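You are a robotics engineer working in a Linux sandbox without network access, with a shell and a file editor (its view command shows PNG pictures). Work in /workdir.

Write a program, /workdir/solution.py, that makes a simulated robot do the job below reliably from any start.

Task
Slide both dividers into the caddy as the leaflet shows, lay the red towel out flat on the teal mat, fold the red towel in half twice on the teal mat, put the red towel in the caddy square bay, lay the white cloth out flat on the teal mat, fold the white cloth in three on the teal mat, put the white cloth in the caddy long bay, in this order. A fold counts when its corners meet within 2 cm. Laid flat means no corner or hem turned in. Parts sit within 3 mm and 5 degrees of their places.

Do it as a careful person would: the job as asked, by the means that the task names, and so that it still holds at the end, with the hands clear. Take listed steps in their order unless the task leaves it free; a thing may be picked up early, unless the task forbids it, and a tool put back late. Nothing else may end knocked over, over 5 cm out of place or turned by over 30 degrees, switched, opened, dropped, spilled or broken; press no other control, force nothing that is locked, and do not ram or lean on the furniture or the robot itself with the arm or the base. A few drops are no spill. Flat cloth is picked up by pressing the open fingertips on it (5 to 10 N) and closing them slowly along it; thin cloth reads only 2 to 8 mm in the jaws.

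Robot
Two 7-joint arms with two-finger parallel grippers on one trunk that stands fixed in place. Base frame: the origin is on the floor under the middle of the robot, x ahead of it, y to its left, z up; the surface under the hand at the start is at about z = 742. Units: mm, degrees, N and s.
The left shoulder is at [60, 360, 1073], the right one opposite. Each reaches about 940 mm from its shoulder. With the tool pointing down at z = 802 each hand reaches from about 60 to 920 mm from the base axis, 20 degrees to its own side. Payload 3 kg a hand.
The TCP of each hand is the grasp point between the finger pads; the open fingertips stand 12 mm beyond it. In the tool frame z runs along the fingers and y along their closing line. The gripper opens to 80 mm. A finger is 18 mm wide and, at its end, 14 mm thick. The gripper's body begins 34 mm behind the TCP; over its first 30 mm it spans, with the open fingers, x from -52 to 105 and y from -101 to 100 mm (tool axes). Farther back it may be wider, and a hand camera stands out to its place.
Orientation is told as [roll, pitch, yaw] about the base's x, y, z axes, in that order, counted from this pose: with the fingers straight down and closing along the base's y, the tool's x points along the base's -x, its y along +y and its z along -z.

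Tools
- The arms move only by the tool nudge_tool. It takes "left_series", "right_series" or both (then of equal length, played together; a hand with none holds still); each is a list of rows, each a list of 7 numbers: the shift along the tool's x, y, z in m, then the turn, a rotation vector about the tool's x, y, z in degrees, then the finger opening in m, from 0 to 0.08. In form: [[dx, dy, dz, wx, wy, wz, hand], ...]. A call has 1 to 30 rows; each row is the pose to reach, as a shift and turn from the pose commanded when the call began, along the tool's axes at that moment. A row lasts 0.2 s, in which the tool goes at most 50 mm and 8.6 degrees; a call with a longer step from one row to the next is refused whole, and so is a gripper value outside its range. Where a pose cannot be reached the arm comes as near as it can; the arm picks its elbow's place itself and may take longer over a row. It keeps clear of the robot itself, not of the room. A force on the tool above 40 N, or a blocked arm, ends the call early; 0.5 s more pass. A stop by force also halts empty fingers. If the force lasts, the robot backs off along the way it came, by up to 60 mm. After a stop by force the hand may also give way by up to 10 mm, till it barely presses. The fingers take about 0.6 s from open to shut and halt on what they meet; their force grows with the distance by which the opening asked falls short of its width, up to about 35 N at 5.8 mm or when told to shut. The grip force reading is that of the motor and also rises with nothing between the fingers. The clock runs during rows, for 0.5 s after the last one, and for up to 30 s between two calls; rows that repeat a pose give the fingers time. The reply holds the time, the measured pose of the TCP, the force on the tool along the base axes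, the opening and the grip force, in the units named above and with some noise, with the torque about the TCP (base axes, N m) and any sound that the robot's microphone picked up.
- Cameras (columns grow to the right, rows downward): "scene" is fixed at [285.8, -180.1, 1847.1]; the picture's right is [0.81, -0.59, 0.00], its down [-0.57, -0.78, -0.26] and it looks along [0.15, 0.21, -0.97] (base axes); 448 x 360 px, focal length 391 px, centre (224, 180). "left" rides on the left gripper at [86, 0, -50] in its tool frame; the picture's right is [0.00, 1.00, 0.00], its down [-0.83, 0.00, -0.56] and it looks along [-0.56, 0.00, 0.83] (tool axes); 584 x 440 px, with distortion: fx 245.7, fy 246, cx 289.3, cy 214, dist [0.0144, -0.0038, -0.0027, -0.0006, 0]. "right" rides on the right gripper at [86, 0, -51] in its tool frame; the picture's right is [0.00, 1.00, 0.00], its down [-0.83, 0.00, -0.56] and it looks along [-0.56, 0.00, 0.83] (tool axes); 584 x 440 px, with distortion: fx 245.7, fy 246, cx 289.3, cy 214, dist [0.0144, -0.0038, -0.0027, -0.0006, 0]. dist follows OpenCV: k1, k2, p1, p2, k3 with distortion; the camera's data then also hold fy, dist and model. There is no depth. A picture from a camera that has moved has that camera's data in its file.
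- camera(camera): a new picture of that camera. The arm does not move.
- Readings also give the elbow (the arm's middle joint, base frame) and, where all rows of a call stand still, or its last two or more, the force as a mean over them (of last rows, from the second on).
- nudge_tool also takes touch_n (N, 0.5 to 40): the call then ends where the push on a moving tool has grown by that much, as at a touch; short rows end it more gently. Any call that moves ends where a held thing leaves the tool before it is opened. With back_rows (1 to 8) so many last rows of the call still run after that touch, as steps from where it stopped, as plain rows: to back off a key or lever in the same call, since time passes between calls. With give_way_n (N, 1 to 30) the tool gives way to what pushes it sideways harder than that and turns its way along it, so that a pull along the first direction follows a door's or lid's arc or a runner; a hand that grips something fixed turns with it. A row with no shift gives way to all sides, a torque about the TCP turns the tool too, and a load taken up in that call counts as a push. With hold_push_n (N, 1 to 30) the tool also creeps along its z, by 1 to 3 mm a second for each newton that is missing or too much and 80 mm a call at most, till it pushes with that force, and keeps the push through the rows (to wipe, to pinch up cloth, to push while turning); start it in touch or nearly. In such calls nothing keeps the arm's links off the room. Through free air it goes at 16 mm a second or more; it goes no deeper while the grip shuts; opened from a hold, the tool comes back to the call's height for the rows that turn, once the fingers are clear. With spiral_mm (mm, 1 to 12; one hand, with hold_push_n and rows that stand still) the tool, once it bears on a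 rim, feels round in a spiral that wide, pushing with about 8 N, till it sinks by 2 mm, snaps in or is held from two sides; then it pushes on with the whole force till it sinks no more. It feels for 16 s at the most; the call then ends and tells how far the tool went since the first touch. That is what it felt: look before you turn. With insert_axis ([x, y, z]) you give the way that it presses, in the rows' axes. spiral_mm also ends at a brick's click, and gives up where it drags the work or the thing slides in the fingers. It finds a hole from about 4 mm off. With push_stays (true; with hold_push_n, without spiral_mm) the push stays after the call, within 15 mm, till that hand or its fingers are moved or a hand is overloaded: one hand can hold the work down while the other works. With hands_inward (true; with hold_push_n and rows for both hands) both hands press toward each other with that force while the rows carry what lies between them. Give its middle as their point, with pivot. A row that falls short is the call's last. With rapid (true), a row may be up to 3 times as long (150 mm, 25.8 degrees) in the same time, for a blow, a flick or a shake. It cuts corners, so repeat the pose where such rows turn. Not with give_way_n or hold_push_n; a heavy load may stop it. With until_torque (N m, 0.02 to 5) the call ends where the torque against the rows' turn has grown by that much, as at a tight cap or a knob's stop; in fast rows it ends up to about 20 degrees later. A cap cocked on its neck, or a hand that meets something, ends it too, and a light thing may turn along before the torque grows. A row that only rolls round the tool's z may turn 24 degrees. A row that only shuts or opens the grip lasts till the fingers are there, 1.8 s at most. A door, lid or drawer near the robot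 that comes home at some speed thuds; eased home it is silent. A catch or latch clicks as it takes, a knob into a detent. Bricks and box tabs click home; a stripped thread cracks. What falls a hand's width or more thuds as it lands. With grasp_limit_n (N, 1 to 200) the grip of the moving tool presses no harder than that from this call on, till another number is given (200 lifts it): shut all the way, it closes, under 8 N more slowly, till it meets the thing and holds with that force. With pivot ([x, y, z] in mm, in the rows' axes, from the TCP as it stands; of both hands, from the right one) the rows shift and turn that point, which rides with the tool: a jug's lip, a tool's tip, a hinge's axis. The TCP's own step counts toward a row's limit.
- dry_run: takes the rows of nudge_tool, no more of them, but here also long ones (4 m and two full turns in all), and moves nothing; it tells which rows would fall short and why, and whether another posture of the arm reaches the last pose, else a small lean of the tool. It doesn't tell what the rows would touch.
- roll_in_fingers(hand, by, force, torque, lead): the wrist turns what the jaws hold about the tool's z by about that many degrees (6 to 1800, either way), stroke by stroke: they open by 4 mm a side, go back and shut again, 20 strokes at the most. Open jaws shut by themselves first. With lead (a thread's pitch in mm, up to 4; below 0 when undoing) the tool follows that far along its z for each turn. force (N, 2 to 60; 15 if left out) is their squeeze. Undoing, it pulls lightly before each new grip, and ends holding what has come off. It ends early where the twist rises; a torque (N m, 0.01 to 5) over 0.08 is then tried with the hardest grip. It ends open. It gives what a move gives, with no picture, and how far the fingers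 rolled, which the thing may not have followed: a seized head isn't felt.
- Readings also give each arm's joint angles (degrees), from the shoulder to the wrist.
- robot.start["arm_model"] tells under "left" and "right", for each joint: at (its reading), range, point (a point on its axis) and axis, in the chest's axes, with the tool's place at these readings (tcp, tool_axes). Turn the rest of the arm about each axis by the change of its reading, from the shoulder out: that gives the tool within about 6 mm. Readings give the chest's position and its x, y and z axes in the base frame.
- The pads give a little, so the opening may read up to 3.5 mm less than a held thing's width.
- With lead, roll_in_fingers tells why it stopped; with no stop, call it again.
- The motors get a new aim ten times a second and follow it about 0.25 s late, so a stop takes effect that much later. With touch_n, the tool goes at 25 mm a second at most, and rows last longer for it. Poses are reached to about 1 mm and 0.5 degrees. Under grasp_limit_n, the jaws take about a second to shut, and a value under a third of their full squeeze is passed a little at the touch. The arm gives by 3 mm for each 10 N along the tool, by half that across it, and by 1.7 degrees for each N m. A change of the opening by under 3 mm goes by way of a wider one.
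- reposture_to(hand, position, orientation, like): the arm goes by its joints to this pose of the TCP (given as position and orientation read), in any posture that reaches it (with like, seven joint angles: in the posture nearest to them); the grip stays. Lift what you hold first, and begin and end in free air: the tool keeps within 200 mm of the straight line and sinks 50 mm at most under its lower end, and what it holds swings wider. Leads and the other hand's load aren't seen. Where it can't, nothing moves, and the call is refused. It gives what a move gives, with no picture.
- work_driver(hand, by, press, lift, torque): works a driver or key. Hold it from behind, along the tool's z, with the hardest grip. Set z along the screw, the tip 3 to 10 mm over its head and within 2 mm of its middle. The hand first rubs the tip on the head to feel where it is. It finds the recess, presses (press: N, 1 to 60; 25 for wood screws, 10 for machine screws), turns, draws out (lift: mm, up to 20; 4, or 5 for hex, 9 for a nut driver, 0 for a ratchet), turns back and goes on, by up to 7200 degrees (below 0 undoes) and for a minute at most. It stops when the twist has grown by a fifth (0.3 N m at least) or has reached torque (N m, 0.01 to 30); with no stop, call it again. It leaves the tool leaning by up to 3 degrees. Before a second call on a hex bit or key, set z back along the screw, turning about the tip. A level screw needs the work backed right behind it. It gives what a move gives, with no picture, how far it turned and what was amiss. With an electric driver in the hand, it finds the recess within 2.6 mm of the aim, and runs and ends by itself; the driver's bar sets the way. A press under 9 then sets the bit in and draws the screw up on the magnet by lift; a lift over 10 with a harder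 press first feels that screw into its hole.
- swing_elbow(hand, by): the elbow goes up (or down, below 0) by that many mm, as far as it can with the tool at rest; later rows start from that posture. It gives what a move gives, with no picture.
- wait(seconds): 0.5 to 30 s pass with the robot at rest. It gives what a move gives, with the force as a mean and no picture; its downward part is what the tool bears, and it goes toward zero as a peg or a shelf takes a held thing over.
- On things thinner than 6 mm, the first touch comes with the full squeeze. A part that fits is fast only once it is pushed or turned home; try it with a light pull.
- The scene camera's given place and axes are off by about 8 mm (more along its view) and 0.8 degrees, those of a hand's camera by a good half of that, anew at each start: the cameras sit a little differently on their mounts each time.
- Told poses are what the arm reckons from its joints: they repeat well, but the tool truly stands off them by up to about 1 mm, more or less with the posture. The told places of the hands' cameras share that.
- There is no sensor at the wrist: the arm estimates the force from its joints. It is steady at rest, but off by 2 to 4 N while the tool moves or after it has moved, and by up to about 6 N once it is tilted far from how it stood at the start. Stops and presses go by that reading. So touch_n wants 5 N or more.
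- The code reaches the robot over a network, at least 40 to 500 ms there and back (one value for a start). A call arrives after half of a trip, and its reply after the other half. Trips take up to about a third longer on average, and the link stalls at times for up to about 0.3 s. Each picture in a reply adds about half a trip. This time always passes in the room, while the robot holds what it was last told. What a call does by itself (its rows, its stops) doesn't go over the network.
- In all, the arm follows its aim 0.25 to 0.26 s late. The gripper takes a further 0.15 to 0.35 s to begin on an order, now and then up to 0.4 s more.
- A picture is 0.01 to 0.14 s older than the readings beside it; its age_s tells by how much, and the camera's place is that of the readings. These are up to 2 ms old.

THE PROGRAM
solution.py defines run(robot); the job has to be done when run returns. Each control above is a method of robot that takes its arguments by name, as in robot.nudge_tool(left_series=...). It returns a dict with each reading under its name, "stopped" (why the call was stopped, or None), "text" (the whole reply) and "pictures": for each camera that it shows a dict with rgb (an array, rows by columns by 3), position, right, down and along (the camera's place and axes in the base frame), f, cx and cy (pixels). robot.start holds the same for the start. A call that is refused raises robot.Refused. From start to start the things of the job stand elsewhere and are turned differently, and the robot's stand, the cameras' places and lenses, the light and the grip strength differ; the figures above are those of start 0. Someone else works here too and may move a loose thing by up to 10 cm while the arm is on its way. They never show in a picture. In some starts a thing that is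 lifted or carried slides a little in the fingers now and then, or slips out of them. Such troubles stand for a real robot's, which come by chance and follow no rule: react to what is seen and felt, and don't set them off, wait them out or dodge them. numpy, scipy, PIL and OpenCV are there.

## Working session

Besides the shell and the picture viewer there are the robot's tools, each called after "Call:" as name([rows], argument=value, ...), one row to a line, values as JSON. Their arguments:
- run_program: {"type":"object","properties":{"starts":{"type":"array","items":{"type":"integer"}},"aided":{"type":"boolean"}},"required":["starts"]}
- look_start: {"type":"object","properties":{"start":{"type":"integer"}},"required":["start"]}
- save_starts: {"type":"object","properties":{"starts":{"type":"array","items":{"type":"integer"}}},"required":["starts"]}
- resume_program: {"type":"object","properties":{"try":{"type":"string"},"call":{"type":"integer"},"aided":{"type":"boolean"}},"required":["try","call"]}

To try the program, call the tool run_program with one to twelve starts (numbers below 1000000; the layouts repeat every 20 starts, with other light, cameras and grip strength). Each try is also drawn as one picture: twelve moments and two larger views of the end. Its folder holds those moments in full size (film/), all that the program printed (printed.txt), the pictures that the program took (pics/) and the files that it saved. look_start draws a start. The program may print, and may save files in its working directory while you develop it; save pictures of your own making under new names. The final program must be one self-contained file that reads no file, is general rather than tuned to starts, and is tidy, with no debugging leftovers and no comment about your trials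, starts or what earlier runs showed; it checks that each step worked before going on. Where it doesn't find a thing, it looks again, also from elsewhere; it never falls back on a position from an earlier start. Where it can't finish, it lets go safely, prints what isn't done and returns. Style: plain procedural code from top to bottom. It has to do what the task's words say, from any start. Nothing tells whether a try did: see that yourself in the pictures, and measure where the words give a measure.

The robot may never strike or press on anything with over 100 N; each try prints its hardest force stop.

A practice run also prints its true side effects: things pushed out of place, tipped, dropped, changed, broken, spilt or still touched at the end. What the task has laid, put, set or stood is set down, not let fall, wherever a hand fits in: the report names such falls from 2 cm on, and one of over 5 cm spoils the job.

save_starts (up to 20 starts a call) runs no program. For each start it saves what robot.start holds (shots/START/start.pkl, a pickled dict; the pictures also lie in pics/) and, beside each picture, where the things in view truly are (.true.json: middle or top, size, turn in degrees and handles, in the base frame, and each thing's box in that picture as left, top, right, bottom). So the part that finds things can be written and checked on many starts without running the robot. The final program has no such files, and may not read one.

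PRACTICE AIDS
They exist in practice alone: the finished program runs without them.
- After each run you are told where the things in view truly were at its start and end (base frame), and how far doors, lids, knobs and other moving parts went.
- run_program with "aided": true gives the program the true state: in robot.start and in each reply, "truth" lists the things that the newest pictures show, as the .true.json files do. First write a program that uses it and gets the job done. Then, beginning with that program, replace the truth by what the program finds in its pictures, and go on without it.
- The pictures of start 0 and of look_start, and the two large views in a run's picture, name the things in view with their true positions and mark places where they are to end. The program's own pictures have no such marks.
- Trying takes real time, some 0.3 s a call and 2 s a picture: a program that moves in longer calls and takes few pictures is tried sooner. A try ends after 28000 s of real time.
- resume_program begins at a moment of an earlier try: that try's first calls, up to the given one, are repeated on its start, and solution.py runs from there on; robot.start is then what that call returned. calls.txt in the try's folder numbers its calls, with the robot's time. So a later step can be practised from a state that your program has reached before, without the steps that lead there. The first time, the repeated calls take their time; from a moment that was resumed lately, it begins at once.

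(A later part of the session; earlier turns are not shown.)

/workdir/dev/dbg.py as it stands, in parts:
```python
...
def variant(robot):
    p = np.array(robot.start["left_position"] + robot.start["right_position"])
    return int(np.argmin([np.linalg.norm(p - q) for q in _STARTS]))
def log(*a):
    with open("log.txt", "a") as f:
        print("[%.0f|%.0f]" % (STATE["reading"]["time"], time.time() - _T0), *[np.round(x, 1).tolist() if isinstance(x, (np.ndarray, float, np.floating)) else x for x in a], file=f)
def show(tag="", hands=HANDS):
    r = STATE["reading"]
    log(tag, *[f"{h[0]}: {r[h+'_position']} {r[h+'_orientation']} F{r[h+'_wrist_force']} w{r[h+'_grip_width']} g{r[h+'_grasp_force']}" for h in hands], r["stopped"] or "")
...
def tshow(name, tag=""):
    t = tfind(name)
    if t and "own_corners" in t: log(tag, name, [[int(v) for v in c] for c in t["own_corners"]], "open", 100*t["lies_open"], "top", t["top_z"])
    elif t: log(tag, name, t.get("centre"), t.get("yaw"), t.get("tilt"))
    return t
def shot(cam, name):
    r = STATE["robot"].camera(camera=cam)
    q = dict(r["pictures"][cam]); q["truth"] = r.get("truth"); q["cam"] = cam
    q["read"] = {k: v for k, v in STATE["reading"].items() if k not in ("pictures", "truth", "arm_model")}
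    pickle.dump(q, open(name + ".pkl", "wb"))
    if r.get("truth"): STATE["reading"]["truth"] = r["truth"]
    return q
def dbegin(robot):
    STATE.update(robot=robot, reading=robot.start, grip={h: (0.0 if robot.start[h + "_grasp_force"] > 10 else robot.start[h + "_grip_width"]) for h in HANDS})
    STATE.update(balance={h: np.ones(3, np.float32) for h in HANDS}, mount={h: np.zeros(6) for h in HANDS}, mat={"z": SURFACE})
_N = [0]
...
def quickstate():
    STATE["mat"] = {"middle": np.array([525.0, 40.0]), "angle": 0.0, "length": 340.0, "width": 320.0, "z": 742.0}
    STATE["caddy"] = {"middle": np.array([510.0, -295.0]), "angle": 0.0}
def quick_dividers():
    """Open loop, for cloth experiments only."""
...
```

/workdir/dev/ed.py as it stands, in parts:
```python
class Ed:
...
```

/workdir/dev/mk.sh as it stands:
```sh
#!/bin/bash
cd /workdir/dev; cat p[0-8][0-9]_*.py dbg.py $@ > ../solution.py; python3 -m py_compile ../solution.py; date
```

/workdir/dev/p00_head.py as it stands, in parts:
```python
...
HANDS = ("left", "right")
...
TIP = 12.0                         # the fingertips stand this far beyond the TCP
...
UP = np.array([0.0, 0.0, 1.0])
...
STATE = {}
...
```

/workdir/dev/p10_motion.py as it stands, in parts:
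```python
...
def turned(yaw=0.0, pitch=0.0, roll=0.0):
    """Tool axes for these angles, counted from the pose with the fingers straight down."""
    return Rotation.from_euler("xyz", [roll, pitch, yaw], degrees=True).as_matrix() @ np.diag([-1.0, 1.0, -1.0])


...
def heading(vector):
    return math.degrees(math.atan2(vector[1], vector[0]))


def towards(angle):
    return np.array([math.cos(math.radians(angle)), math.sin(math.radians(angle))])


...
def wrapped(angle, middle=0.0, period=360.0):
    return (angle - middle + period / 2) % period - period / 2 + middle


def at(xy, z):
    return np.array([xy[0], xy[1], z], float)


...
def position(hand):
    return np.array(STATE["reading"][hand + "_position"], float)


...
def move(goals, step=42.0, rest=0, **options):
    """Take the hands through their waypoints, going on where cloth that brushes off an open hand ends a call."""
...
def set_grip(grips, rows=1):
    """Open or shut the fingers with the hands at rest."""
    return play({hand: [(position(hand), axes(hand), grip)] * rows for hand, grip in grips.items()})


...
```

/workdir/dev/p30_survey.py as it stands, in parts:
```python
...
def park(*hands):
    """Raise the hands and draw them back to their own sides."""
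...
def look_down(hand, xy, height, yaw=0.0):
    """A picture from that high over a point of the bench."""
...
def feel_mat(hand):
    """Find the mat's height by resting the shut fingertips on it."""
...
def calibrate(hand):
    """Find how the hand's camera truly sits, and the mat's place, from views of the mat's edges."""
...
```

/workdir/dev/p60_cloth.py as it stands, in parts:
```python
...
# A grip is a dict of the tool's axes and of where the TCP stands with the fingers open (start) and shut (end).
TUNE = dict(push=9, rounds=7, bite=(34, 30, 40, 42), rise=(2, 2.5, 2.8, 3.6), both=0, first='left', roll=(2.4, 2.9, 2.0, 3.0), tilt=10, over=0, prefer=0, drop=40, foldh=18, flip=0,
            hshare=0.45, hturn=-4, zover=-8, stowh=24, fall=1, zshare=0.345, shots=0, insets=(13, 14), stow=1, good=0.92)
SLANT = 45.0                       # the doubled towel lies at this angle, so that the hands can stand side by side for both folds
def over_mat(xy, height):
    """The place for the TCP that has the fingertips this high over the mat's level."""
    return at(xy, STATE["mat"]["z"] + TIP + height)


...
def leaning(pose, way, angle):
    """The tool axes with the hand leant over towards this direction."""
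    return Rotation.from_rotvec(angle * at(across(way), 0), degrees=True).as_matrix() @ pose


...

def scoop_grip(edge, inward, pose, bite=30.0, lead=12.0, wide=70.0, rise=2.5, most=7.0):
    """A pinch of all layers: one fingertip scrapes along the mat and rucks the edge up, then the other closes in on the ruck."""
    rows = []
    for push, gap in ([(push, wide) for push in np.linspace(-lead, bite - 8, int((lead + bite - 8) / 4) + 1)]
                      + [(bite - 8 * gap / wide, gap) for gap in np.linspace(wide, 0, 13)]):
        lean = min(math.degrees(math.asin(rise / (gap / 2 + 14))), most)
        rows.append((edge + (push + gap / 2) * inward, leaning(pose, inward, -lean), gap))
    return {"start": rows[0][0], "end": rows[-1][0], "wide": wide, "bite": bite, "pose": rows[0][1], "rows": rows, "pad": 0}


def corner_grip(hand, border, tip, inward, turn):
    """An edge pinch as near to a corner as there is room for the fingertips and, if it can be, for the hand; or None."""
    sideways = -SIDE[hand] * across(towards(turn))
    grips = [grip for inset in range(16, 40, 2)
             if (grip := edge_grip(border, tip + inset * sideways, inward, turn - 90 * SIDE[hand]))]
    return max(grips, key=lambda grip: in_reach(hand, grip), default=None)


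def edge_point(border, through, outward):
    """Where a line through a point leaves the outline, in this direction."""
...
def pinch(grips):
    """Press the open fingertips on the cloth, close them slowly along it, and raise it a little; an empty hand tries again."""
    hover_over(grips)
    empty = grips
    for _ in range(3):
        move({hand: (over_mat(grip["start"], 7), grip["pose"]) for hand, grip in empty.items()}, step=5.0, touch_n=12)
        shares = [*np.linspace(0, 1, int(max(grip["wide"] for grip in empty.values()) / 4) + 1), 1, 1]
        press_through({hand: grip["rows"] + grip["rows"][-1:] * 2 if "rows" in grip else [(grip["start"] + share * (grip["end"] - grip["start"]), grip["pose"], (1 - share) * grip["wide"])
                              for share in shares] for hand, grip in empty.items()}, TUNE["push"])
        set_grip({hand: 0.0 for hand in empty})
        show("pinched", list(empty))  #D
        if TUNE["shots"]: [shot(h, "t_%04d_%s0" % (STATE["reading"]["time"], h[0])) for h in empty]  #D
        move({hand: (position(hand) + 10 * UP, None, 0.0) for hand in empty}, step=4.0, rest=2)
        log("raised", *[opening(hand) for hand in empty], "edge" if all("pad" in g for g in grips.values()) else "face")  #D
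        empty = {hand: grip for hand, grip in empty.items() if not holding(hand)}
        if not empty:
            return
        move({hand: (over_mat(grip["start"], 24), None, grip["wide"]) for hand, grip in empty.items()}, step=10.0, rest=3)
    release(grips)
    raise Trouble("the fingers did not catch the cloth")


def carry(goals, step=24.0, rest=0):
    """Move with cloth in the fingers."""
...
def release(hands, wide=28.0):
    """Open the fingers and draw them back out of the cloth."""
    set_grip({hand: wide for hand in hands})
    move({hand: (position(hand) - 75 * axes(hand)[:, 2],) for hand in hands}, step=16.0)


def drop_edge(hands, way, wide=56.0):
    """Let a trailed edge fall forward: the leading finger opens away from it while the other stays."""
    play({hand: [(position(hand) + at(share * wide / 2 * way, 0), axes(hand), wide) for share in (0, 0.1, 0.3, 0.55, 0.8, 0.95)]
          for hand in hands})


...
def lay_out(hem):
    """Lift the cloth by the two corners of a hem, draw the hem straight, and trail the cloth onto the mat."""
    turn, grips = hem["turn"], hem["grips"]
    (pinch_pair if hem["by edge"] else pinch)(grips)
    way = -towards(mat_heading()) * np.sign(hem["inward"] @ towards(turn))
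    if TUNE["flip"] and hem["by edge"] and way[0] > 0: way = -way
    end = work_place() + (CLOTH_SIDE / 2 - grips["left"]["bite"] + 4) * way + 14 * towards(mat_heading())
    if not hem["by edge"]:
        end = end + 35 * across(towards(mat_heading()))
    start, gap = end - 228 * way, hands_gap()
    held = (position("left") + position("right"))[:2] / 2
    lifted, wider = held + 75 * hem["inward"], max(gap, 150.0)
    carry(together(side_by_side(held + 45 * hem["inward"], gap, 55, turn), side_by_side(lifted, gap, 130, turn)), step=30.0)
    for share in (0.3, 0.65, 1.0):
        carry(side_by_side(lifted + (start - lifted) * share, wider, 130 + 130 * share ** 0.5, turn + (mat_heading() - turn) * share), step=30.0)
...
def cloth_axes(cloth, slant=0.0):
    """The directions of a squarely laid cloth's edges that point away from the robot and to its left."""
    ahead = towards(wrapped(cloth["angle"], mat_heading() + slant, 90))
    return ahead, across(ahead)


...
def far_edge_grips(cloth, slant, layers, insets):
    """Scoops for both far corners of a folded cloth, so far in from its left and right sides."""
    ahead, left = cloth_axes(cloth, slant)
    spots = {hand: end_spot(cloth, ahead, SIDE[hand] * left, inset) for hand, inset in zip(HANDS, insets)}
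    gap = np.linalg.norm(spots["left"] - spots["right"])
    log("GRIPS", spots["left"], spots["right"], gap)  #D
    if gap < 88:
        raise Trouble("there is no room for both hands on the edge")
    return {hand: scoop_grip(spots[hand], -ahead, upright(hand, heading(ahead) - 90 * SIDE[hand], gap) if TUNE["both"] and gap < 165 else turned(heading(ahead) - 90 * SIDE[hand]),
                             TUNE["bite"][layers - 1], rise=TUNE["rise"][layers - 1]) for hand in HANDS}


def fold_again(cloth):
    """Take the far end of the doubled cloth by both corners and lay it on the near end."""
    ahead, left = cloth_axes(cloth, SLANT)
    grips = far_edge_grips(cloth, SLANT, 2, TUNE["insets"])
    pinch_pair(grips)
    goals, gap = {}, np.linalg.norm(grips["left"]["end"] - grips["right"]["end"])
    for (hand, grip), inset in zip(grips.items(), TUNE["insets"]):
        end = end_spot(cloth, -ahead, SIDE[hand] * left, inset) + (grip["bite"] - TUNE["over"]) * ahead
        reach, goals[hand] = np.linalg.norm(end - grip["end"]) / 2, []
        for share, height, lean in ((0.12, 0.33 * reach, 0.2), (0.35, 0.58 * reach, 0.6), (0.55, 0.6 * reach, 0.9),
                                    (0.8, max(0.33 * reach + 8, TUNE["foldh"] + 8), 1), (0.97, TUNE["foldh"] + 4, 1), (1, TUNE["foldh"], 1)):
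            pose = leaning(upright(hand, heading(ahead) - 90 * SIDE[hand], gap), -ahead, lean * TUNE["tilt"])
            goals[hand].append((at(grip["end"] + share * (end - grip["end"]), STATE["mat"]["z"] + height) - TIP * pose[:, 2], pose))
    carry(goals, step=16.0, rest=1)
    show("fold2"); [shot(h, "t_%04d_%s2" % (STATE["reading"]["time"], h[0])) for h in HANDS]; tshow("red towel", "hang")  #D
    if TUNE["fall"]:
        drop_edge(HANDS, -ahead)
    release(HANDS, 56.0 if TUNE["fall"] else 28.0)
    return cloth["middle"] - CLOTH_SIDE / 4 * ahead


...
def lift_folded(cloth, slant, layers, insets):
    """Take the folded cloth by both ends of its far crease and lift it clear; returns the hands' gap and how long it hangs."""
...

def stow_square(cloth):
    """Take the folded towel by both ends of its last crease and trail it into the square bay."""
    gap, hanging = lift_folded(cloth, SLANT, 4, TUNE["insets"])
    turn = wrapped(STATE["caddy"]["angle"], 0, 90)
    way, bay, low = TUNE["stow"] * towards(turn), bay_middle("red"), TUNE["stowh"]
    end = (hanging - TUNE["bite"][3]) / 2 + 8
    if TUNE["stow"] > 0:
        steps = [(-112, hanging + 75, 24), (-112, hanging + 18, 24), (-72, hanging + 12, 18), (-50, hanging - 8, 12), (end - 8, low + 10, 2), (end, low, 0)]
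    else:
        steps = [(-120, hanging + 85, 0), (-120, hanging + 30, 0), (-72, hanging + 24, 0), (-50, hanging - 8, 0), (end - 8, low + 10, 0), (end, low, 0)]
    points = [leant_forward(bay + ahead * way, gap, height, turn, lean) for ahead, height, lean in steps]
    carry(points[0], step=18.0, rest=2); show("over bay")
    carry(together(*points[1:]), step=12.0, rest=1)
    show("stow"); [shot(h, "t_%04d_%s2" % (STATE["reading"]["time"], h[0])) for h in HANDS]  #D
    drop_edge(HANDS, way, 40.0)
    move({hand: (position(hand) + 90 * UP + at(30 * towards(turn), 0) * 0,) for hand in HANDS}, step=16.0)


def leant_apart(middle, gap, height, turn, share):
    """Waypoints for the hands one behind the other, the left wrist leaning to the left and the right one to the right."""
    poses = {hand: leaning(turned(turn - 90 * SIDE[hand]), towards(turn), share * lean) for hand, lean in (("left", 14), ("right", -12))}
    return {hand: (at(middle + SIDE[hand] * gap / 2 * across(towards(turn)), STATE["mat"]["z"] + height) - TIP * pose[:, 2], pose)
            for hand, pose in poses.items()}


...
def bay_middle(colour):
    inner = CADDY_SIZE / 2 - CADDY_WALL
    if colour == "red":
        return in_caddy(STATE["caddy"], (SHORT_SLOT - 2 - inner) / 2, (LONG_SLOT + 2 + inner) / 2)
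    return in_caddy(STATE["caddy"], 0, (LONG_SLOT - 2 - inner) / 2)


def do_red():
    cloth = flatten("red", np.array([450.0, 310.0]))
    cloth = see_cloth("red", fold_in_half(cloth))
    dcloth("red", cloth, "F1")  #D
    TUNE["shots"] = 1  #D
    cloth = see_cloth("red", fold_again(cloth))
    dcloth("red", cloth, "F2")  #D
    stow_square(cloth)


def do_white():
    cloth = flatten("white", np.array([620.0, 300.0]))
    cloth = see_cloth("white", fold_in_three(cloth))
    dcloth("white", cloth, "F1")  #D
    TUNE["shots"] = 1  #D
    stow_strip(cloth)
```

View /workdir/v/a.png

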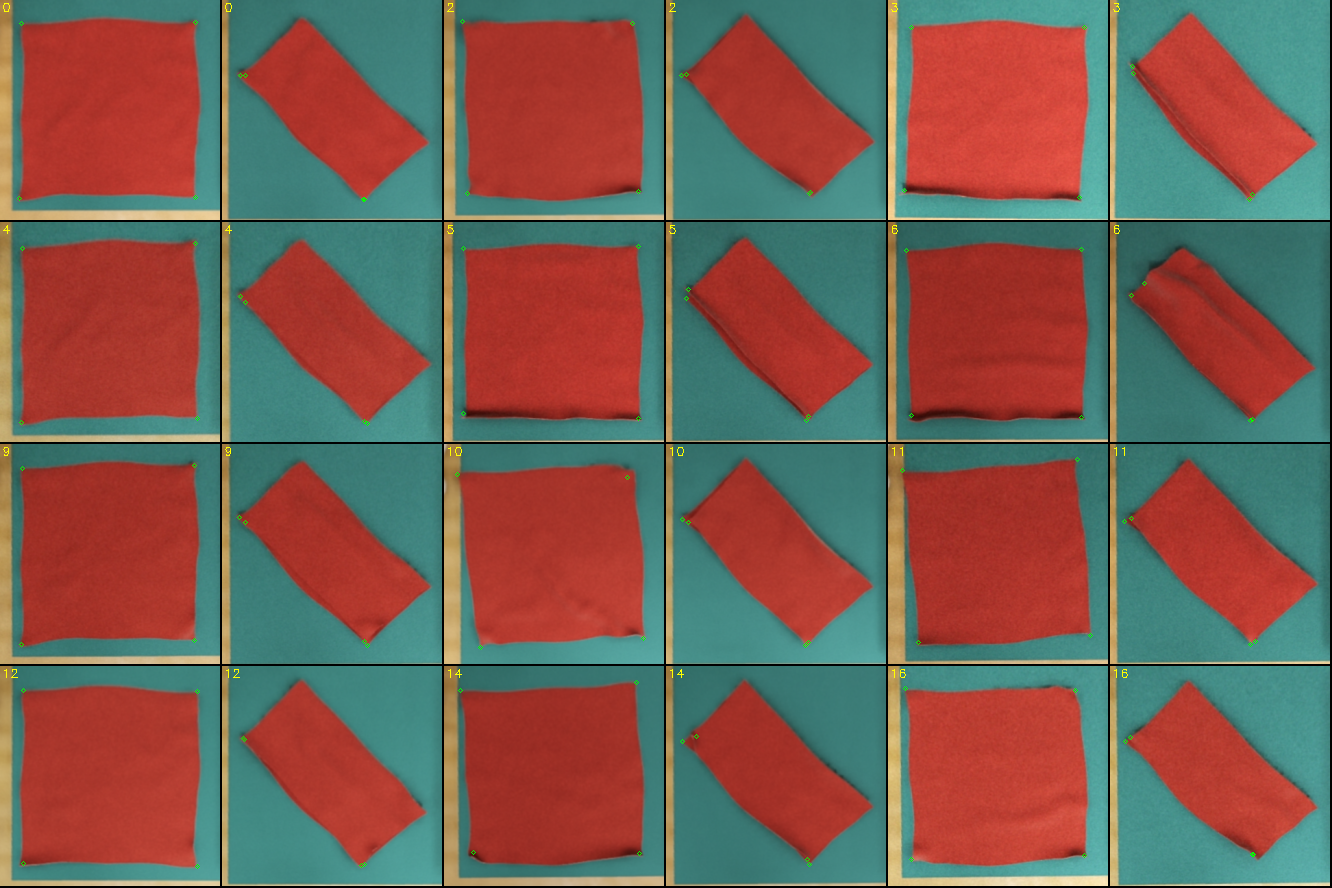

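```bash
cd /workdir/dev; cat ed.py; cp p60_cloth.py old_p60_h.txt; python3 - <<'P'
exec(open('ed.py').read())
e=Ed('p60_cloth.py')
s=open('p60_cloth.py').read()
a=s.index('def scoop_grip'); b=s.index('def corner_grip')
s=s[:a]+'''def scoop_grip(edge, inward, pose, bite, hover, lead=12.0):
    """A pinch of all layers: one fingertip hovers just over the cloth while the other scrapes along the mat and sweeps the edge up to it."""
    rows = []
    for share in np.linspace(0, 1, int((lead + bite + TUNE["extra"]) / 3.5) + 1):
        outer, inner = share * (lead + bite) - lead, bite + TUNE["extra"] * (1 - share)
        lean = min(math.degrees(math.asin(hover / (inner - outer + 14))), TUNE["most"])
        rows.append((edge + (inner + outer) / 2 * inward, leaning(pose, inward, -lean), inner - outer))
    return {"start": rows[0][0], "end": rows[-1][0], "wide": rows[0][2], "bite": bite, "pose": rows[0][1], "rows": rows, "pad": 0}


'''+s[b:]
s=s.replace('''TUNE["bite"][layers - 1], rise=TUNE["rise"][layers - 1])''','''TUNE["bite"][layers - 1], TUNE["hover"][layers - 1])''')
s=s.replace("bite=(34, 30, 40, 42), rise=(2, 2.5, 2.8, 3.6),","bite=(34, 28, 36, 34), hover=(2, 3.0, 4.0, 6.0), extra=0, most=7.0, hands=2, insets4=(16, 17), wide2=56.0,")
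s=s.replace('''        if TUNE["shots"]: [shot(h, "t_%04d_%s0" % (STATE["reading"]["time"], h[0])) for h in empty]  #D
''','''        if TUNE["shots"]: [shot(h, "t_%04d_%s0" % (STATE["reading"]["time"], h[0])) for h in empty]; tshow(STATE["cloth"], "hang")  #D
''')
s=s.replace('''    carry(goals, step=16.0, rest=1)
    show("fold2");''','''    carry({hand: points[:3] for hand, points in goals.items()}, step=16.0, rest=1)
    show("mid"); [shot(h, "m_%04d_%s2" % (STATE["reading"]["time"], h[0])) for h in HANDS]; tshow("red towel", "hang")  #D
    carry({hand: points[3:] for hand, points in goals.items()}, step=16.0, rest=1)
    show("fold2");''')
s=s.replace('''        drop_edge(HANDS, -ahead)
    release(HANDS, 56.0 if TUNE["fall"] else 28.0)''','''        drop_edge(HANDS, -ahead, TUNE["wide2"])
    release(HANDS, TUNE["wide2"])''')
s=s.replace('lift_folded(cloth, SLANT, 4, TUNE["insets"])','lift_folded(cloth, SLANT, 4, TUNE["insets4"])')
s=s.replace('''def leant_apart(''','''def stow_one(cloth):
    ahead, left = cloth_axes(cloth, SLANT)
    turn = wrapped(STATE["caddy"]["angle"], 0, 90)
    way, bay, low = towards(turn), bay_middle("red"), TUNE["stowh"]
    edge = edge_point(cloth["border"], cloth["middle"], ahead)
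    grip = scoop_grip(edge, -ahead, turned(heading(ahead) + 90), TUNE["bite"][3], TUNE["hover"][3])
    park("left")
    pinch({"right": grip})
    hanging = np.linalg.norm(edge_point(cloth["border"], grip["end"], -ahead) - grip["end"])
    carry({"right": [(over_mat(grip["end"] - 0.25 * hanging * ahead, 0.6 * hanging), turned(heading(ahead) + 90)),
                     (over_mat(grip["end"] - 0.6 * hanging * ahead, hanging + 75),)]}, step=16.0)
    shot("right", "t_%04d_r1" % STATE["reading"]["time"]); tshow("red towel", "hang")
    end = (hanging - grip["bite"]) / 2 + 8
    steps = [(-112, hanging + 75, 24), (-112, hanging + 18, 24), (-72, hanging + 12, 18), (-50, hanging - 8, 12), (end - 8, low + 10, 2), (end, low, 0)]
    poses = [leaning(turned(turn + 90), way, lean) for _, _, lean in steps]
    points = [(at(bay + step[0] * way, STATE["mat"]["z"] + step[1]) - TIP * pose[:, 2], pose) for step, pose in zip(steps, poses)]
    carry({"right": points[0]}, step=18.0, rest=2)
    carry({"right": points[1:]}, step=12.0, rest=1)
    drop_edge(["right"], way, 40.0)
    move({"right": (position("right") + 90 * UP,)}, step=16.0)


def leant_apart(''')
s=s.replace('''    stow_square(cloth)


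def do_white''','''    (stow_square if TUNE["hands"] == 2 else stow_one)(cloth)


def do_white''')
s=s.replace('''def do_red():
''','''def do_red():
    STATE["cloth"] = "red towel"  #D
''').replace('''def do_white():
''','''def do_white():
    STATE["cloth"] = "white cloth"  #D
''')
s=s.replace('''    if TUNE["flip"] and hem["by edge"] and way[0] > 0: way = -way
''','').replace(" flip=0,","")
open('p60_cloth.py','w').write(s)
P
cat > e27.py <<'P'
def run(robot):
    dbegin(robot); v=variant(robot)
    k=[0,2,3,4,5,6,9,10,11,12,14,16].index(v)
    b2,h2,extra,most=[(28,3.0,0,7),(34,3.0,0,7),(24,3.4,8,7),(30,2.4,0,4)][k%4]
    red=dict(prefer=1.0,rounds=4,good=0.925,push=8,bite=(34,b2,36,[30,38][(k//2)%2]),hover=(2,h2,4,6.0),extra=extra,most=most,
        **[dict(tilt=10,foldh=16,fall=1,wide2=50.0),dict(tilt=0,foldh=10,fall=1,wide2=56.0),dict(tilt=22,foldh=18,fall=0,wide2=24.0)][k//4],
        hands=[2,2,1][k%3])
    quickstate()
    try: quick_dividers()
    except Trouble as t: log('DIV',t); set_grip({'left':40.0})
    feel_mat('left'); calibrate('left')
    TUNE.update(red); log('VAR','red',{a:b for a,b in red.items() if a not in('prefer','rounds','good','shots','push')})
    try:
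        do_red()
        park('left'); look_down('right',bay_middle('red'),300); log('CLOTH',_N[0],'END',bay_middle('red')); tshow('red towel')
    except Trouble as t:
        print('FAILED',t); log('FAILED',t); show()
P
./mk.sh e27.py; python3 undefined.py
```

```text
class Ed:
    def __init__(s,f): s.f='/workdir/dev/'+f; s.s=open(s.f).read()
    def sub(s,a,b):
        assert s.s.count(a)==1,(s.s.count(a),a); s.s=s.s.replace(a,b)
    def span(s,a,b,new):
        assert s.s.count(a)==1,(s.s.count(a),a); i=s.s.index(a); j=s.s.index(b,i) if b else len(s.s); s.s=s.s[:i]+new+s.s[j:]
    def save(s): open(s.f,'w').write(s.s)
TUNE missing set() unused set()
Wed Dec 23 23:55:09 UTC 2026
```

Call:
run_program(starts=[0,2,3,4,5,6,9,10,11,12,14,16], aided=true)

```text
start 0: the program ran to its end; ended at 413 s after 177 calls; force stops 0; side effects: wipe towel is still touched; picture: runs/030_start0/film.png
truly, at the start (base frame, mm): long divider middle [510.0, 476.0, 769.0], turned -90.0 degrees; short divider middle [510.0, 417.0, 769.0], turned -90.0 degrees; red towel middle [449.0, 309.0, 756.0], its own corners [[382.0, 377.0, 753.0], [386.0, 242.0, 742.0], [508.0, 230.0, 749.0], [533.0, 359.0, 741.0]], 31% lying open; teal mat top [525.0, 40.0, 742.0], turned -90.0 degrees; caddy square bay top [457.0, -232.0, 744.0], turned -90.0 degrees; white cloth middle [624.0, 300.0, 755.0], its own corners [[575.0, 381.0, 741.0], [577.0, 242.0, 741.0], [705.0, 211.0, 741.0], [681.0, 391.0, 741.0]], 36% lying open; caddy long bay top [510.0, -382.0, 744.0], turned -90.0 degrees; caddy middle [510.0, -295.0, 760.0], turned -90.0 degrees; leaflet middle [883.0, -29.0, 873.0], turned -98.0 degrees
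truly, at the end (base frame, mm): long divider middle [510.0, -316.0, 769.0], turned -90.0 degrees; short divider middle [555.0, -233.0, 769.0], turned -180.0 degrees; red towel middle [409.0, -102.0, 855.0], its own corners [[381.0, -70.0, 776.0], [377.0, -67.0, 775.0], [399.0, -68.0, 774.0], [367.0, -68.0, 862.0]], 12% lying open; teal mat top [525.0, 40.0, 742.0], turned -90.0 degrees; caddy square bay top [457.0, -232.0, 744.0], turned -90.0 degrees; white cloth middle [624.0, 300.0, 755.0], its own corners [[575.0, 381.0, 741.0], [576.0, 241.0, 741.0], [705.0, 211.0, 741.0], [681.0, 391.0, 741.0]], 36% lying open; caddy long bay top [510.0, -382.0, 744.0], turned -90.0 degrees; caddy middle [510.0, -295.0, 760.0], turned -90.0 degrees
FAILED a hand fell short of its path (row 1 steps farther than a row can; nothing moved)

start 2: the program ran to its end; ended at 403 s after 191 calls; force stops 0; side effects: none; picture: runs/030_start2/film.png
truly, at the start (base frame, mm): long divider middle [510.0, 476.0, 769.0], turned -90.0 degrees; short divider middle [510.0, 417.0, 769.0], turned -90.0 degrees; red towel middle [449.0, 310.0, 756.0], its own corners [[382.0, 377.0, 753.0], [386.0, 243.0, 742.0], [508.0, 230.0, 749.0], [533.0, 359.0, 741.0]], 31% lying open; teal mat top [525.0, 40.0, 742.0], turned -90.0 degrees; caddy square bay top [458.0, -232.0, 744.0], turned -90.0 degrees; white cloth middle [624.0, 300.0, 755.0], its own corners [[575.0, 381.0, 741.0], [577.0, 242.0, 741.0], [705.0, 212.0, 741.0], [681.0, 391.0, 741.0]], 36% lying open; caddy long bay top [510.0, -382.0, 744.0], turned -90.0 degrees; caddy middle [510.0, -295.0, 760.0], turned -90.0 degrees
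truly, at the end (base frame, mm): long divider middle [514.0, -315.0, 769.0], turned -90.0 degrees; short divider middle [558.0, -231.0, 769.0], turned -180.0 degrees; red towel middle [463.0, -229.0, 753.0], its own corners [[383.0, -178.0, 754.0], [417.0, -161.0, 759.0], [399.0, -175.0, 745.0], [451.0, -189.0, 749.0]], 25% lying open; teal mat top [525.0, 40.0, 742.0], turned -90.0 degrees; caddy square bay top [461.0, -232.0, 744.0], turned -90.0 degrees; white cloth middle [624.0, 300.0, 755.0], its own corners [[575.0, 382.0, 741.0], [575.0, 241.0, 741.0], [705.0, 212.0, 741.0], [681.0, 391.0, 741.0]], 36% lying open; caddy long bay top [513.0, -382.0, 744.0], turned -90.0 degrees; caddy middle [513.0, -295.0, 760.0], turned -90.0 degrees; leaflet middle [861.0, 28.0, 873.0], turned -104.0 degrees

start 3: the program ran to its end; ended at 357 s after 172 calls; force stops 1, the hardest at 40 N; side effects: none; picture: runs/030_start3/film.png
truly, at the start (base frame, mm): long divider middle [510.0, 476.0, 769.0], turned -90.0 degrees; short divider middle [510.0, 417.0, 769.0], turned -90.0 degrees; red towel middle [449.0, 309.0, 756.0], its own corners [[382.0, 377.0, 753.0], [386.0, 242.0, 742.0], [508.0, 230.0, 749.0], [533.0, 359.0, 741.0]], 31% lying open; teal mat top [525.0, 40.0, 742.0], turned -90.0 degrees; caddy square bay top [457.0, -232.0, 744.0], turned -90.0 degrees; white cloth middle [624.0, 300.0, 755.0], its own corners [[575.0, 381.0, 741.0], [577.0, 242.0, 741.0], [705.0, 211.0, 741.0], [681.0, 391.0, 741.0]], 36% lying open; caddy long bay top [510.0, -382.0, 744.0], turned -90.0 degrees; caddy middle [510.0, -295.0, 760.0], turned -90.0 degrees; leaflet middle [865.0, 2.0, 873.0], turned -102.0 degrees; stock carton middle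 [915.0, 500.0, 795.0], turned -94.0 degrees
truly, at the end (base frame, mm): long divider middle [510.0, -347.0, 785.0], turned -90.0 degrees; short divider middle [552.0, -260.0, 775.0], turned -179.0 degrees; red towel middle [422.0, -172.0, 765.0], its own corners [[352.0, -130.0, 741.0], [387.0, -60.0, 743.0], [362.0, -141.0, 759.0], [505.0, -286.0, 755.0]], 37% lying open; teal mat top [525.0, 40.0, 742.0], turned -90.0 degrees; caddy square bay top [455.0, -259.0, 744.0], turned -88.0 degrees; white cloth middle [624.0, 300.0, 755.0], its own corners [[575.0, 381.0, 741.0], [576.0, 242.0, 741.0], [705.0, 211.0, 741.0], [681.0, 391.0, 741.0]], 36% lying open; caddy long bay top [511.0, -408.0, 744.0], turned -88.0 degrees; caddy middle [509.0, -321.0, 760.0], turned -88.0 degrees; leaflet middle [865.0, 2.0, 873.0], turned -102.0 degrees

start 4: the program ran to its end; ended at 451 s after 204 calls; force stops 0; side effects: wipe towel is still touched; picture: runs/030_start4/film.png
truly, at the start (base frame, mm): long divider middle [510.0, 476.0, 769.0], turned -90.0 degrees; short divider middle [510.0, 417.0, 769.0], turned -90.0 degrees; red towel middle [449.0, 310.0, 756.0], its own corners [[382.0, 377.0, 753.0], [386.0, 243.0, 742.0], [508.0, 230.0, 749.0], [533.0, 359.0, 741.0]], 31% lying open; teal mat top [525.0, 40.0, 742.0], turned -90.0 degrees; caddy square bay top [458.0, -232.0, 744.0], turned -90.0 degrees; white cloth middle [624.0, 300.0, 755.0], its own corners [[575.0, 381.0, 741.0], [577.0, 242.0, 741.0], [705.0, 212.0, 741.0], [681.0, 391.0, 741.0]], 36% lying open; caddy long bay top [510.0, -382.0, 744.0], turned -90.0 degrees; caddy middle [510.0, -295.0, 760.0], turned -90.0 degrees
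truly, at the end (base frame, mm): long divider middle [511.0, -316.0, 769.0], turned -90.0 degrees; red towel middle [480.0, 9.0, 752.0], its own corners [[404.0, 52.0, 743.0], [386.0, 2.0, 747.0], [395.0, 5.0, 743.0], [553.0, 30.0, 762.0]], 27% lying open; teal mat top [525.0, 40.0, 742.0], turned -90.0 degrees; white cloth middle [624.0, 300.0, 755.0], its own corners [[575.0, 381.0, 741.0], [576.0, 242.0, 741.0], [705.0, 212.0, 741.0], [681.0, 391.0, 741.0]], 36% lying open; caddy long bay top [510.0, -382.0, 744.0], turned -90.0 degrees; leaflet middle [881.0, -134.0, 873.0], turned -95.0 degrees; caddy middle [510.0, -295.0, 760.0], turned -90.0 degrees
FAILED the fingers did not catch the cloth

start 5: the program ran to its end; ended at 408 s after 187 calls; force stops 2, the hardest at 40 N; side effects: none; picture: runs/030_start5/film.png
truly, at the start (base frame, mm): long divider middle [510.0, 476.0, 769.0], turned -90.0 degrees; short divider middle [510.0, 417.0, 769.0], turned -90.0 degrees; red towel middle [449.0, 310.0, 756.0], its own corners [[382.0, 377.0, 753.0], [386.0, 243.0, 742.0], [508.0, 230.0, 749.0], [533.0, 359.0, 741.0]], 31% lying open; teal mat top [525.0, 40.0, 742.0], turned -90.0 degrees; caddy square bay top [458.0, -232.0, 744.0], turned -90.0 degrees; white cloth middle [624.0, 300.0, 755.0], its own corners [[575.0, 381.0, 741.0], [577.0, 242.0, 741.0], [705.0, 212.0, 741.0], [681.0, 391.0, 741.0]], 36% lying open; caddy long bay top [510.0, -382.0, 744.0], turned -90.0 degrees; caddy middle [510.0, -295.0, 760.0], turned -90.0 degrees; leaflet middle [880.0, 42.0, 873.0], turned -87.0 degrees
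truly, at the end (base frame, mm): long divider middle [512.0, -316.0, 769.0], turned -90.0 degrees; short divider middle [556.0, -233.0, 769.0], turned -180.0 degrees; red towel middle [467.0, -237.0, 752.0], its own corners [[378.0, -194.0, 745.0], [418.0, -173.0, 755.0], [402.0, -184.0, 745.0], [508.0, -272.0, 778.0]], 27% lying open; teal mat top [525.0, 40.0, 742.0], turned -90.0 degrees; caddy square bay top [459.0, -232.0, 744.0], turned -90.0 degrees; white cloth middle [624.0, 300.0, 755.0], its own corners [[575.0, 381.0, 741.0], [577.0, 242.0, 741.0], [705.0, 212.0, 741.0], [681.0, 391.0, 741.0]], 36% lying open; caddy long bay top [511.0, -382.0, 744.0], turned -90.0 degrees; caddy middle [511.0, -295.0, 760.0], turned -90.0 degrees

start 6: the program ran to its end; ended at 367 s after 171 calls; force stops 0; side effects: none; picture: runs/030_start6/film.png
truly, at the start (base frame, mm): long divider middle [510.0, 476.0, 769.0], turned -90.0 degrees; short divider middle [510.0, 417.0, 769.0], turned -90.0 degrees; red towel middle [449.0, 309.0, 756.0], its own corners [[382.0, 377.0, 753.0], [386.0, 242.0, 742.0], [508.0, 230.0, 749.0], [533.0, 359.0, 741.0]], 31% lying open; teal mat top [525.0, 40.0, 742.0], turned -90.0 degrees; caddy square bay top [457.0, -232.0, 744.0], turned -90.0 degrees; white cloth middle [624.0, 300.0, 755.0], its own corners [[575.0, 381.0, 741.0], [577.0, 242.0, 741.0], [705.0, 211.0, 741.0], [681.0, 391.0, 741.0]], 36% lying open; caddy long bay top [510.0, -382.0, 744.0], turned -90.0 degrees; leaflet middle [825.0, 55.0, 873.0], turned -90.0 degrees; caddy middle [510.0, -295.0, 760.0], turned -90.0 degrees
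truly, at the end (base frame, mm): long divider middle [514.0, -316.0, 769.0], turned -90.0 degrees; short divider middle [560.0, -234.0, 769.0], turned 180.0 degrees; red towel middle [465.0, -228.0, 751.0], its own corners [[403.0, -164.0, 759.0], [402.0, -164.0, 747.0], [407.0, -159.0, 745.0], [420.0, -192.0, 753.0]], 27% lying open; teal mat top [525.0, 40.0, 742.0], turned -90.0 degrees; caddy square bay top [461.0, -232.0, 744.0], turned -90.0 degrees; white cloth middle [624.0, 299.0, 755.0], its own corners [[575.0, 381.0, 741.0], [572.0, 240.0, 741.0], [705.0, 211.0, 741.0], [681.0, 391.0, 741.0]], 36% lying open; caddy long bay top [513.0, -382.0, 744.0], turned -90.0 degrees; caddy middle [513.0, -295.0, 760.0], turned -90.0 degrees; leaflet middle [825.0, 55.0, 873.0], turned -90.0 degrees

start 9: the program ran to its end; ended at 281 s after 130 calls; force stops 0; side effects: none; picture: runs/030_start9/film.png
truly, at the start (base frame, mm): long divider middle [510.0, 476.0, 769.0], turned -90.0 degrees; short divider middle [510.0, 417.0, 769.0], turned -90.0 degrees; red towel middle [449.0, 309.0, 756.0], its own corners [[382.0, 377.0, 753.0], [386.0, 242.0, 742.0], [508.0, 230.0, 749.0], [533.0, 359.0, 741.0]], 31% lying open; teal mat top [525.0, 40.0, 742.0], turned -90.0 degrees; caddy square bay top [457.0, -232.0, 744.0], turned -90.0 degrees; white cloth middle [624.0, 300.0, 755.0], its own corners [[575.0, 381.0, 741.0], [577.0, 242.0, 741.0], [705.0, 211.0, 741.0], [681.0, 391.0, 741.0]], 36% lying open; caddy long bay top [510.0, -382.0, 744.0], turned -90.0 degrees; leaflet middle [867.0, -61.0, 873.0], turned -94.0 degrees; caddy middle [510.0, -295.0, 760.0], turned -90.0 degrees
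truly, at the end (base frame, mm): long divider middle [510.0, -316.0, 769.0], turned -90.0 degrees; short divider middle [555.0, -233.0, 769.0], turned 180.0 degrees; red towel middle [573.0, 37.0, 748.0], its own corners [[420.0, 127.0, 744.0], [523.0, -92.0, 758.0], [604.0, -55.0, 743.0], [661.0, 187.0, 743.0]], 78% lying open; teal mat top [525.0, 40.0, 742.0], turned -90.0 degrees; caddy square bay top [457.0, -232.0, 744.0], turned -90.0 degrees; white cloth middle [624.0, 300.0, 755.0], its own corners [[575.0, 381.0, 741.0], [575.0, 241.0, 741.0], [705.0, 211.0, 741.0], [681.0, 391.0, 741.0]], 36% lying open; caddy long bay top [510.0, -382.0, 744.0], turned -90.0 degrees; caddy middle [510.0, -295.0, 760.0], turned -90.0 degrees; leaflet middle [867.0, -61.0, 873.0], turned -94.0 degrees
FAILED the red towel does not lie flat

start 10: the program ran to its end; ended at 392 s after 177 calls; force stops 0; side effects: none; picture: runs/030_start10/film.png
truly, at the start (base frame, mm): long divider middle [510.0, 476.0, 769.0], turned -90.0 degrees; short divider middle [510.0, 417.0, 769.0], turned -90.0 degrees; red towel middle [449.0, 309.0, 756.0], its own corners [[382.0, 377.0, 753.0], [386.0, 242.0, 742.0], [508.0, 230.0, 749.0], [533.0, 359.0, 741.0]], 31% lying open; teal mat top [525.0, 40.0, 742.0], turned -90.0 degrees; caddy square bay top [457.0, -232.0, 744.0], turned -90.0 degrees; white cloth middle [624.0, 300.0, 755.0], its own corners [[575.0, 381.0, 741.0], [577.0, 242.0, 741.0], [705.0, 211.0, 741.0], [681.0, 391.0, 741.0]], 36% lying open; caddy long bay top [510.0, -382.0, 744.0], turned -90.0 degrees; caddy middle [510.0, -295.0, 760.0], turned -90.0 degrees; stock carton middle [915.0, 500.0, 795.0], turned -94.0 degrees
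truly, at the end (base frame, mm): long divider middle [505.0, -332.0, 769.0], turned -89.0 degrees; short divider middle [548.0, -248.0, 769.0], turned -179.0 degrees; red towel middle [456.0, -235.0, 756.0], its own corners [[375.0, -201.0, 745.0], [411.0, -167.0, 745.0], [422.0, -185.0, 745.0], [394.0, -191.0, 751.0]], 27% lying open; teal mat top [525.0, 40.0, 742.0], turned -90.0 degrees; caddy square bay top [451.0, -250.0, 744.0], turned -89.0 degrees; white cloth middle [624.0, 300.0, 755.0], its own corners [[575.0, 381.0, 741.0], [575.0, 241.0, 741.0], [705.0, 211.0, 741.0], [681.0, 391.0, 741.0]], 36% lying open; caddy long bay top [506.0, -399.0, 744.0], turned -89.0 degrees; caddy middle [504.0, -312.0, 760.0], turned -89.0 degrees; leaflet middle [810.0, -96.0, 873.0], turned -100.0 degrees

start 11: the program ran to its end; ended at 392 s after 170 calls; force stops 0; side effects: none; picture: runs/030_start11/film.png
truly, at the start (base frame, mm): long divider middle [510.0, 476.0, 769.0], turned -90.0 degrees; short divider middle [510.0, 417.0, 769.0], turned -90.0 degrees; red towel middle [449.0, 310.0, 756.0], its own corners [[382.0, 377.0, 753.0], [386.0, 243.0, 742.0], [508.0, 230.0, 749.0], [533.0, 359.0, 741.0]], 31% lying open; teal mat top [525.0, 40.0, 742.0], turned -90.0 degrees; caddy square bay top [458.0, -232.0, 744.0], turned -90.0 degrees; white cloth middle [624.0, 300.0, 755.0], its own corners [[575.0, 381.0, 741.0], [577.0, 242.0, 741.0], [705.0, 212.0, 741.0], [681.0, 391.0, 741.0]], 36% lying open; caddy long bay top [510.0, -382.0, 744.0], turned -90.0 degrees; caddy middle [510.0, -295.0, 760.0], turned -90.0 degrees
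truly, at the end (base frame, mm): long divider middle [515.0, -329.0, 769.0], turned -90.0 degrees; short divider middle [559.0, -245.0, 769.0], turned -179.0 degrees; red towel middle [480.0, -236.0, 754.0], its own corners [[413.0, -174.0, 745.0], [417.0, -178.0, 745.0], [414.0, -194.0, 745.0], [443.0, -172.0, 747.0]], 27% lying open; teal mat top [525.0, 40.0, 742.0], turned -90.0 degrees; caddy square bay top [461.0, -245.0, 744.0], turned -90.0 degrees; white cloth middle [624.0, 300.0, 755.0], its own corners [[575.0, 381.0, 741.0], [577.0, 242.0, 741.0], [705.0, 212.0, 741.0], [681.0, 391.0, 741.0]], 36% lying open; caddy long bay top [515.0, -395.0, 744.0], turned -90.0 degrees; caddy middle [514.0, -308.0, 760.0], turned -90.0 degrees; leaflet middle [816.0, -131.0, 873.0], turned -101.0 degrees

start 12: the program ran to its end; ended at 387 s after 196 calls; force stops 0; side effects: wipe towel is still touched; picture: runs/030_start12/film.png
truly, at the start (base frame, mm): long divider middle [510.0, 476.0, 769.0], turned -90.0 degrees; short divider middle [510.0, 417.0, 769.0], turned -90.0 degrees; red towel middle [449.0, 309.0, 756.0], its own corners [[382.0, 377.0, 753.0], [386.0, 242.0, 742.0], [508.0, 230.0, 749.0], [533.0, 359.0, 741.0]], 31% lying open; teal mat top [525.0, 40.0, 742.0], turned -90.0 degrees; caddy square bay top [457.0, -232.0, 744.0], turned -90.0 degrees; white cloth middle [624.0, 300.0, 755.0], its own corners [[575.0, 381.0, 741.0], [577.0, 242.0, 741.0], [705.0, 211.0, 741.0], [681.0, 391.0, 741.0]], 36% lying open; caddy long bay top [510.0, -382.0, 744.0], turned -90.0 degrees; caddy middle [510.0, -295.0, 760.0], turned -90.0 degrees; leaflet middle [869.0, -6.0, 873.0], turned -98.0 degrees
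truly, at the end (base frame, mm): long divider middle [507.0, -328.0, 769.0], turned -88.0 degrees; short divider middle [549.0, -243.0, 769.0], turned -177.0 degrees; red towel middle [463.0, -2.0, 748.0], its own corners [[383.0, -19.0, 745.0], [378.0, -9.0, 745.0], [383.0, 1.0, 743.0], [392.0, -4.0, 748.0]], 25% lying open; teal mat top [525.0, 40.0, 742.0], turned -90.0 degrees; white cloth middle [624.0, 300.0, 755.0], its own corners [[575.0, 381.0, 741.0], [577.0, 242.0, 741.0], [705.0, 211.0, 741.0], [681.0, 391.0, 741.0]], 36% lying open; caddy long bay top [509.0, -394.0, 744.0], turned -88.0 degrees; caddy middle [505.0, -307.0, 760.0], turned -88.0 degrees; leaflet middle [869.0, -6.0, 873.0], turned -98.0 degrees
FAILED stopped in row 2 (left hand): the arm was blocked (arm near the other arm); the commanded pose is now the measured one

start 14: the program ran to its end; ended at 348 s after 178 calls; force stops 0; side effects: wipe towel is still touched; picture: runs/030_start14/film.png
truly, at the start (base frame, mm): long divider middle [510.0, 476.0, 769.0], turned -90.0 degrees; short divider middle [510.0, 417.0, 769.0], turned -90.0 degrees; red towel middle [449.0, 310.0, 756.0], its own corners [[382.0, 377.0, 753.0], [386.0, 243.0, 742.0], [508.0, 230.0, 749.0], [533.0, 359.0, 741.0]], 31% lying open; teal mat top [525.0, 40.0, 742.0], turned -90.0 degrees; caddy square bay top [458.0, -232.0, 744.0], turned -90.0 degrees; white cloth middle [624.0, 300.0, 755.0], its own corners [[575.0, 381.0, 741.0], [577.0, 242.0, 741.0], [705.0, 212.0, 741.0], [681.0, 391.0, 741.0]], 36% lying open; caddy long bay top [510.0, -382.0, 744.0], turned -90.0 degrees; caddy middle [510.0, -295.0, 760.0], turned -90.0 degrees; leaflet middle [870.0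, -83.0, 873.0], turned -95.0 degrees
truly, at the end (base frame, mm): long divider middle [500.0, -329.0, 769.0], turned -88.0 degrees; short divider middle [542.0, -245.0, 769.0], turned -178.0 degrees; red towel middle [354.0, -214.0, 824.0], its own corners [[373.0, -164.0, 781.0], [383.0, -144.0, 792.0], [394.0, -165.0, 768.0], [339.0, -158.0, 787.0]], 12% lying open; teal mat top [525.0, 40.0, 742.0], turned -90.0 degrees; caddy square bay top [444.0, -247.0, 744.0], turned -88.0 degrees; white cloth middle [624.0, 300.0, 755.0], its own corners [[575.0, 381.0, 741.0], [576.0, 242.0, 741.0], [705.0, 212.0, 741.0], [681.0, 391.0, 741.0]], 36% lying open; caddy long bay top [501.0, -395.0, 744.0], turned -88.0 degrees; caddy middle [498.0, -308.0, 760.0], turned -88.0 degrees
FAILED a hand fell short of its path (row 1 steps farther than a row can; nothing moved)

start 16: the program ran to its end; ended at 370 s after 171 calls; force stops 0; side effects: none; picture: runs/030_start16/film.png
truly, at the start (base frame, mm): long divider middle [510.0, 476.0, 769.0], turned -90.0 degrees; short divider middle [510.0, 417.0, 769.0], turned -90.0 degrees; red towel middle [449.0, 310.0, 756.0], its own corners [[382.0, 377.0, 753.0], [386.0, 243.0, 742.0], [508.0, 230.0, 749.0], [533.0, 359.0, 741.0]], 31% lying open; teal mat top [525.0, 40.0, 742.0], turned -90.0 degrees; caddy square bay top [458.0, -232.0, 744.0], turned -90.0 degrees; white cloth middle [624.0, 300.0, 755.0], its own corners [[575.0, 381.0, 741.0], [577.0, 242.0, 741.0], [705.0, 212.0, 741.0], [681.0, 391.0, 741.0]], 36% lying open; caddy long bay top [510.0, -382.0, 744.0], turned -90.0 degrees; caddy middle [510.0, -295.0, 760.0], turned -90.0 degrees
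truly, at the end (base frame, mm): long divider middle [505.0, -325.0, 769.0], turned -88.0 degrees; short divider middle [562.0, -7.0, 744.0], turned -146.0 degrees; red towel middle [470.0, -228.0, 752.0], its own corners [[407.0, -160.0, 754.0], [420.0, -160.0, 753.0], [405.0, -164.0, 745.0], [513.0, -234.0, 772.0]], 27% lying open; teal mat top [525.0, 40.0, 742.0], turned -90.0 degrees; caddy square bay top [449.0, -243.0, 744.0], turned -88.0 degrees; white cloth middle [624.0, 300.0, 755.0], its own corners [[575.0, 381.0, 741.0], [576.0, 242.0, 741.0], [705.0, 212.0, 741.0], [681.0, 391.0, 741.0]], 36% lying open; caddy long bay top [506.0, -392.0, 744.0], turned -88.0 degrees; caddy middle [503.0, -305.0, 760.0], turned -88.0 degrees; leaflet middle [886.0, -8.0, 873.0], turned -93.0 degrees
```

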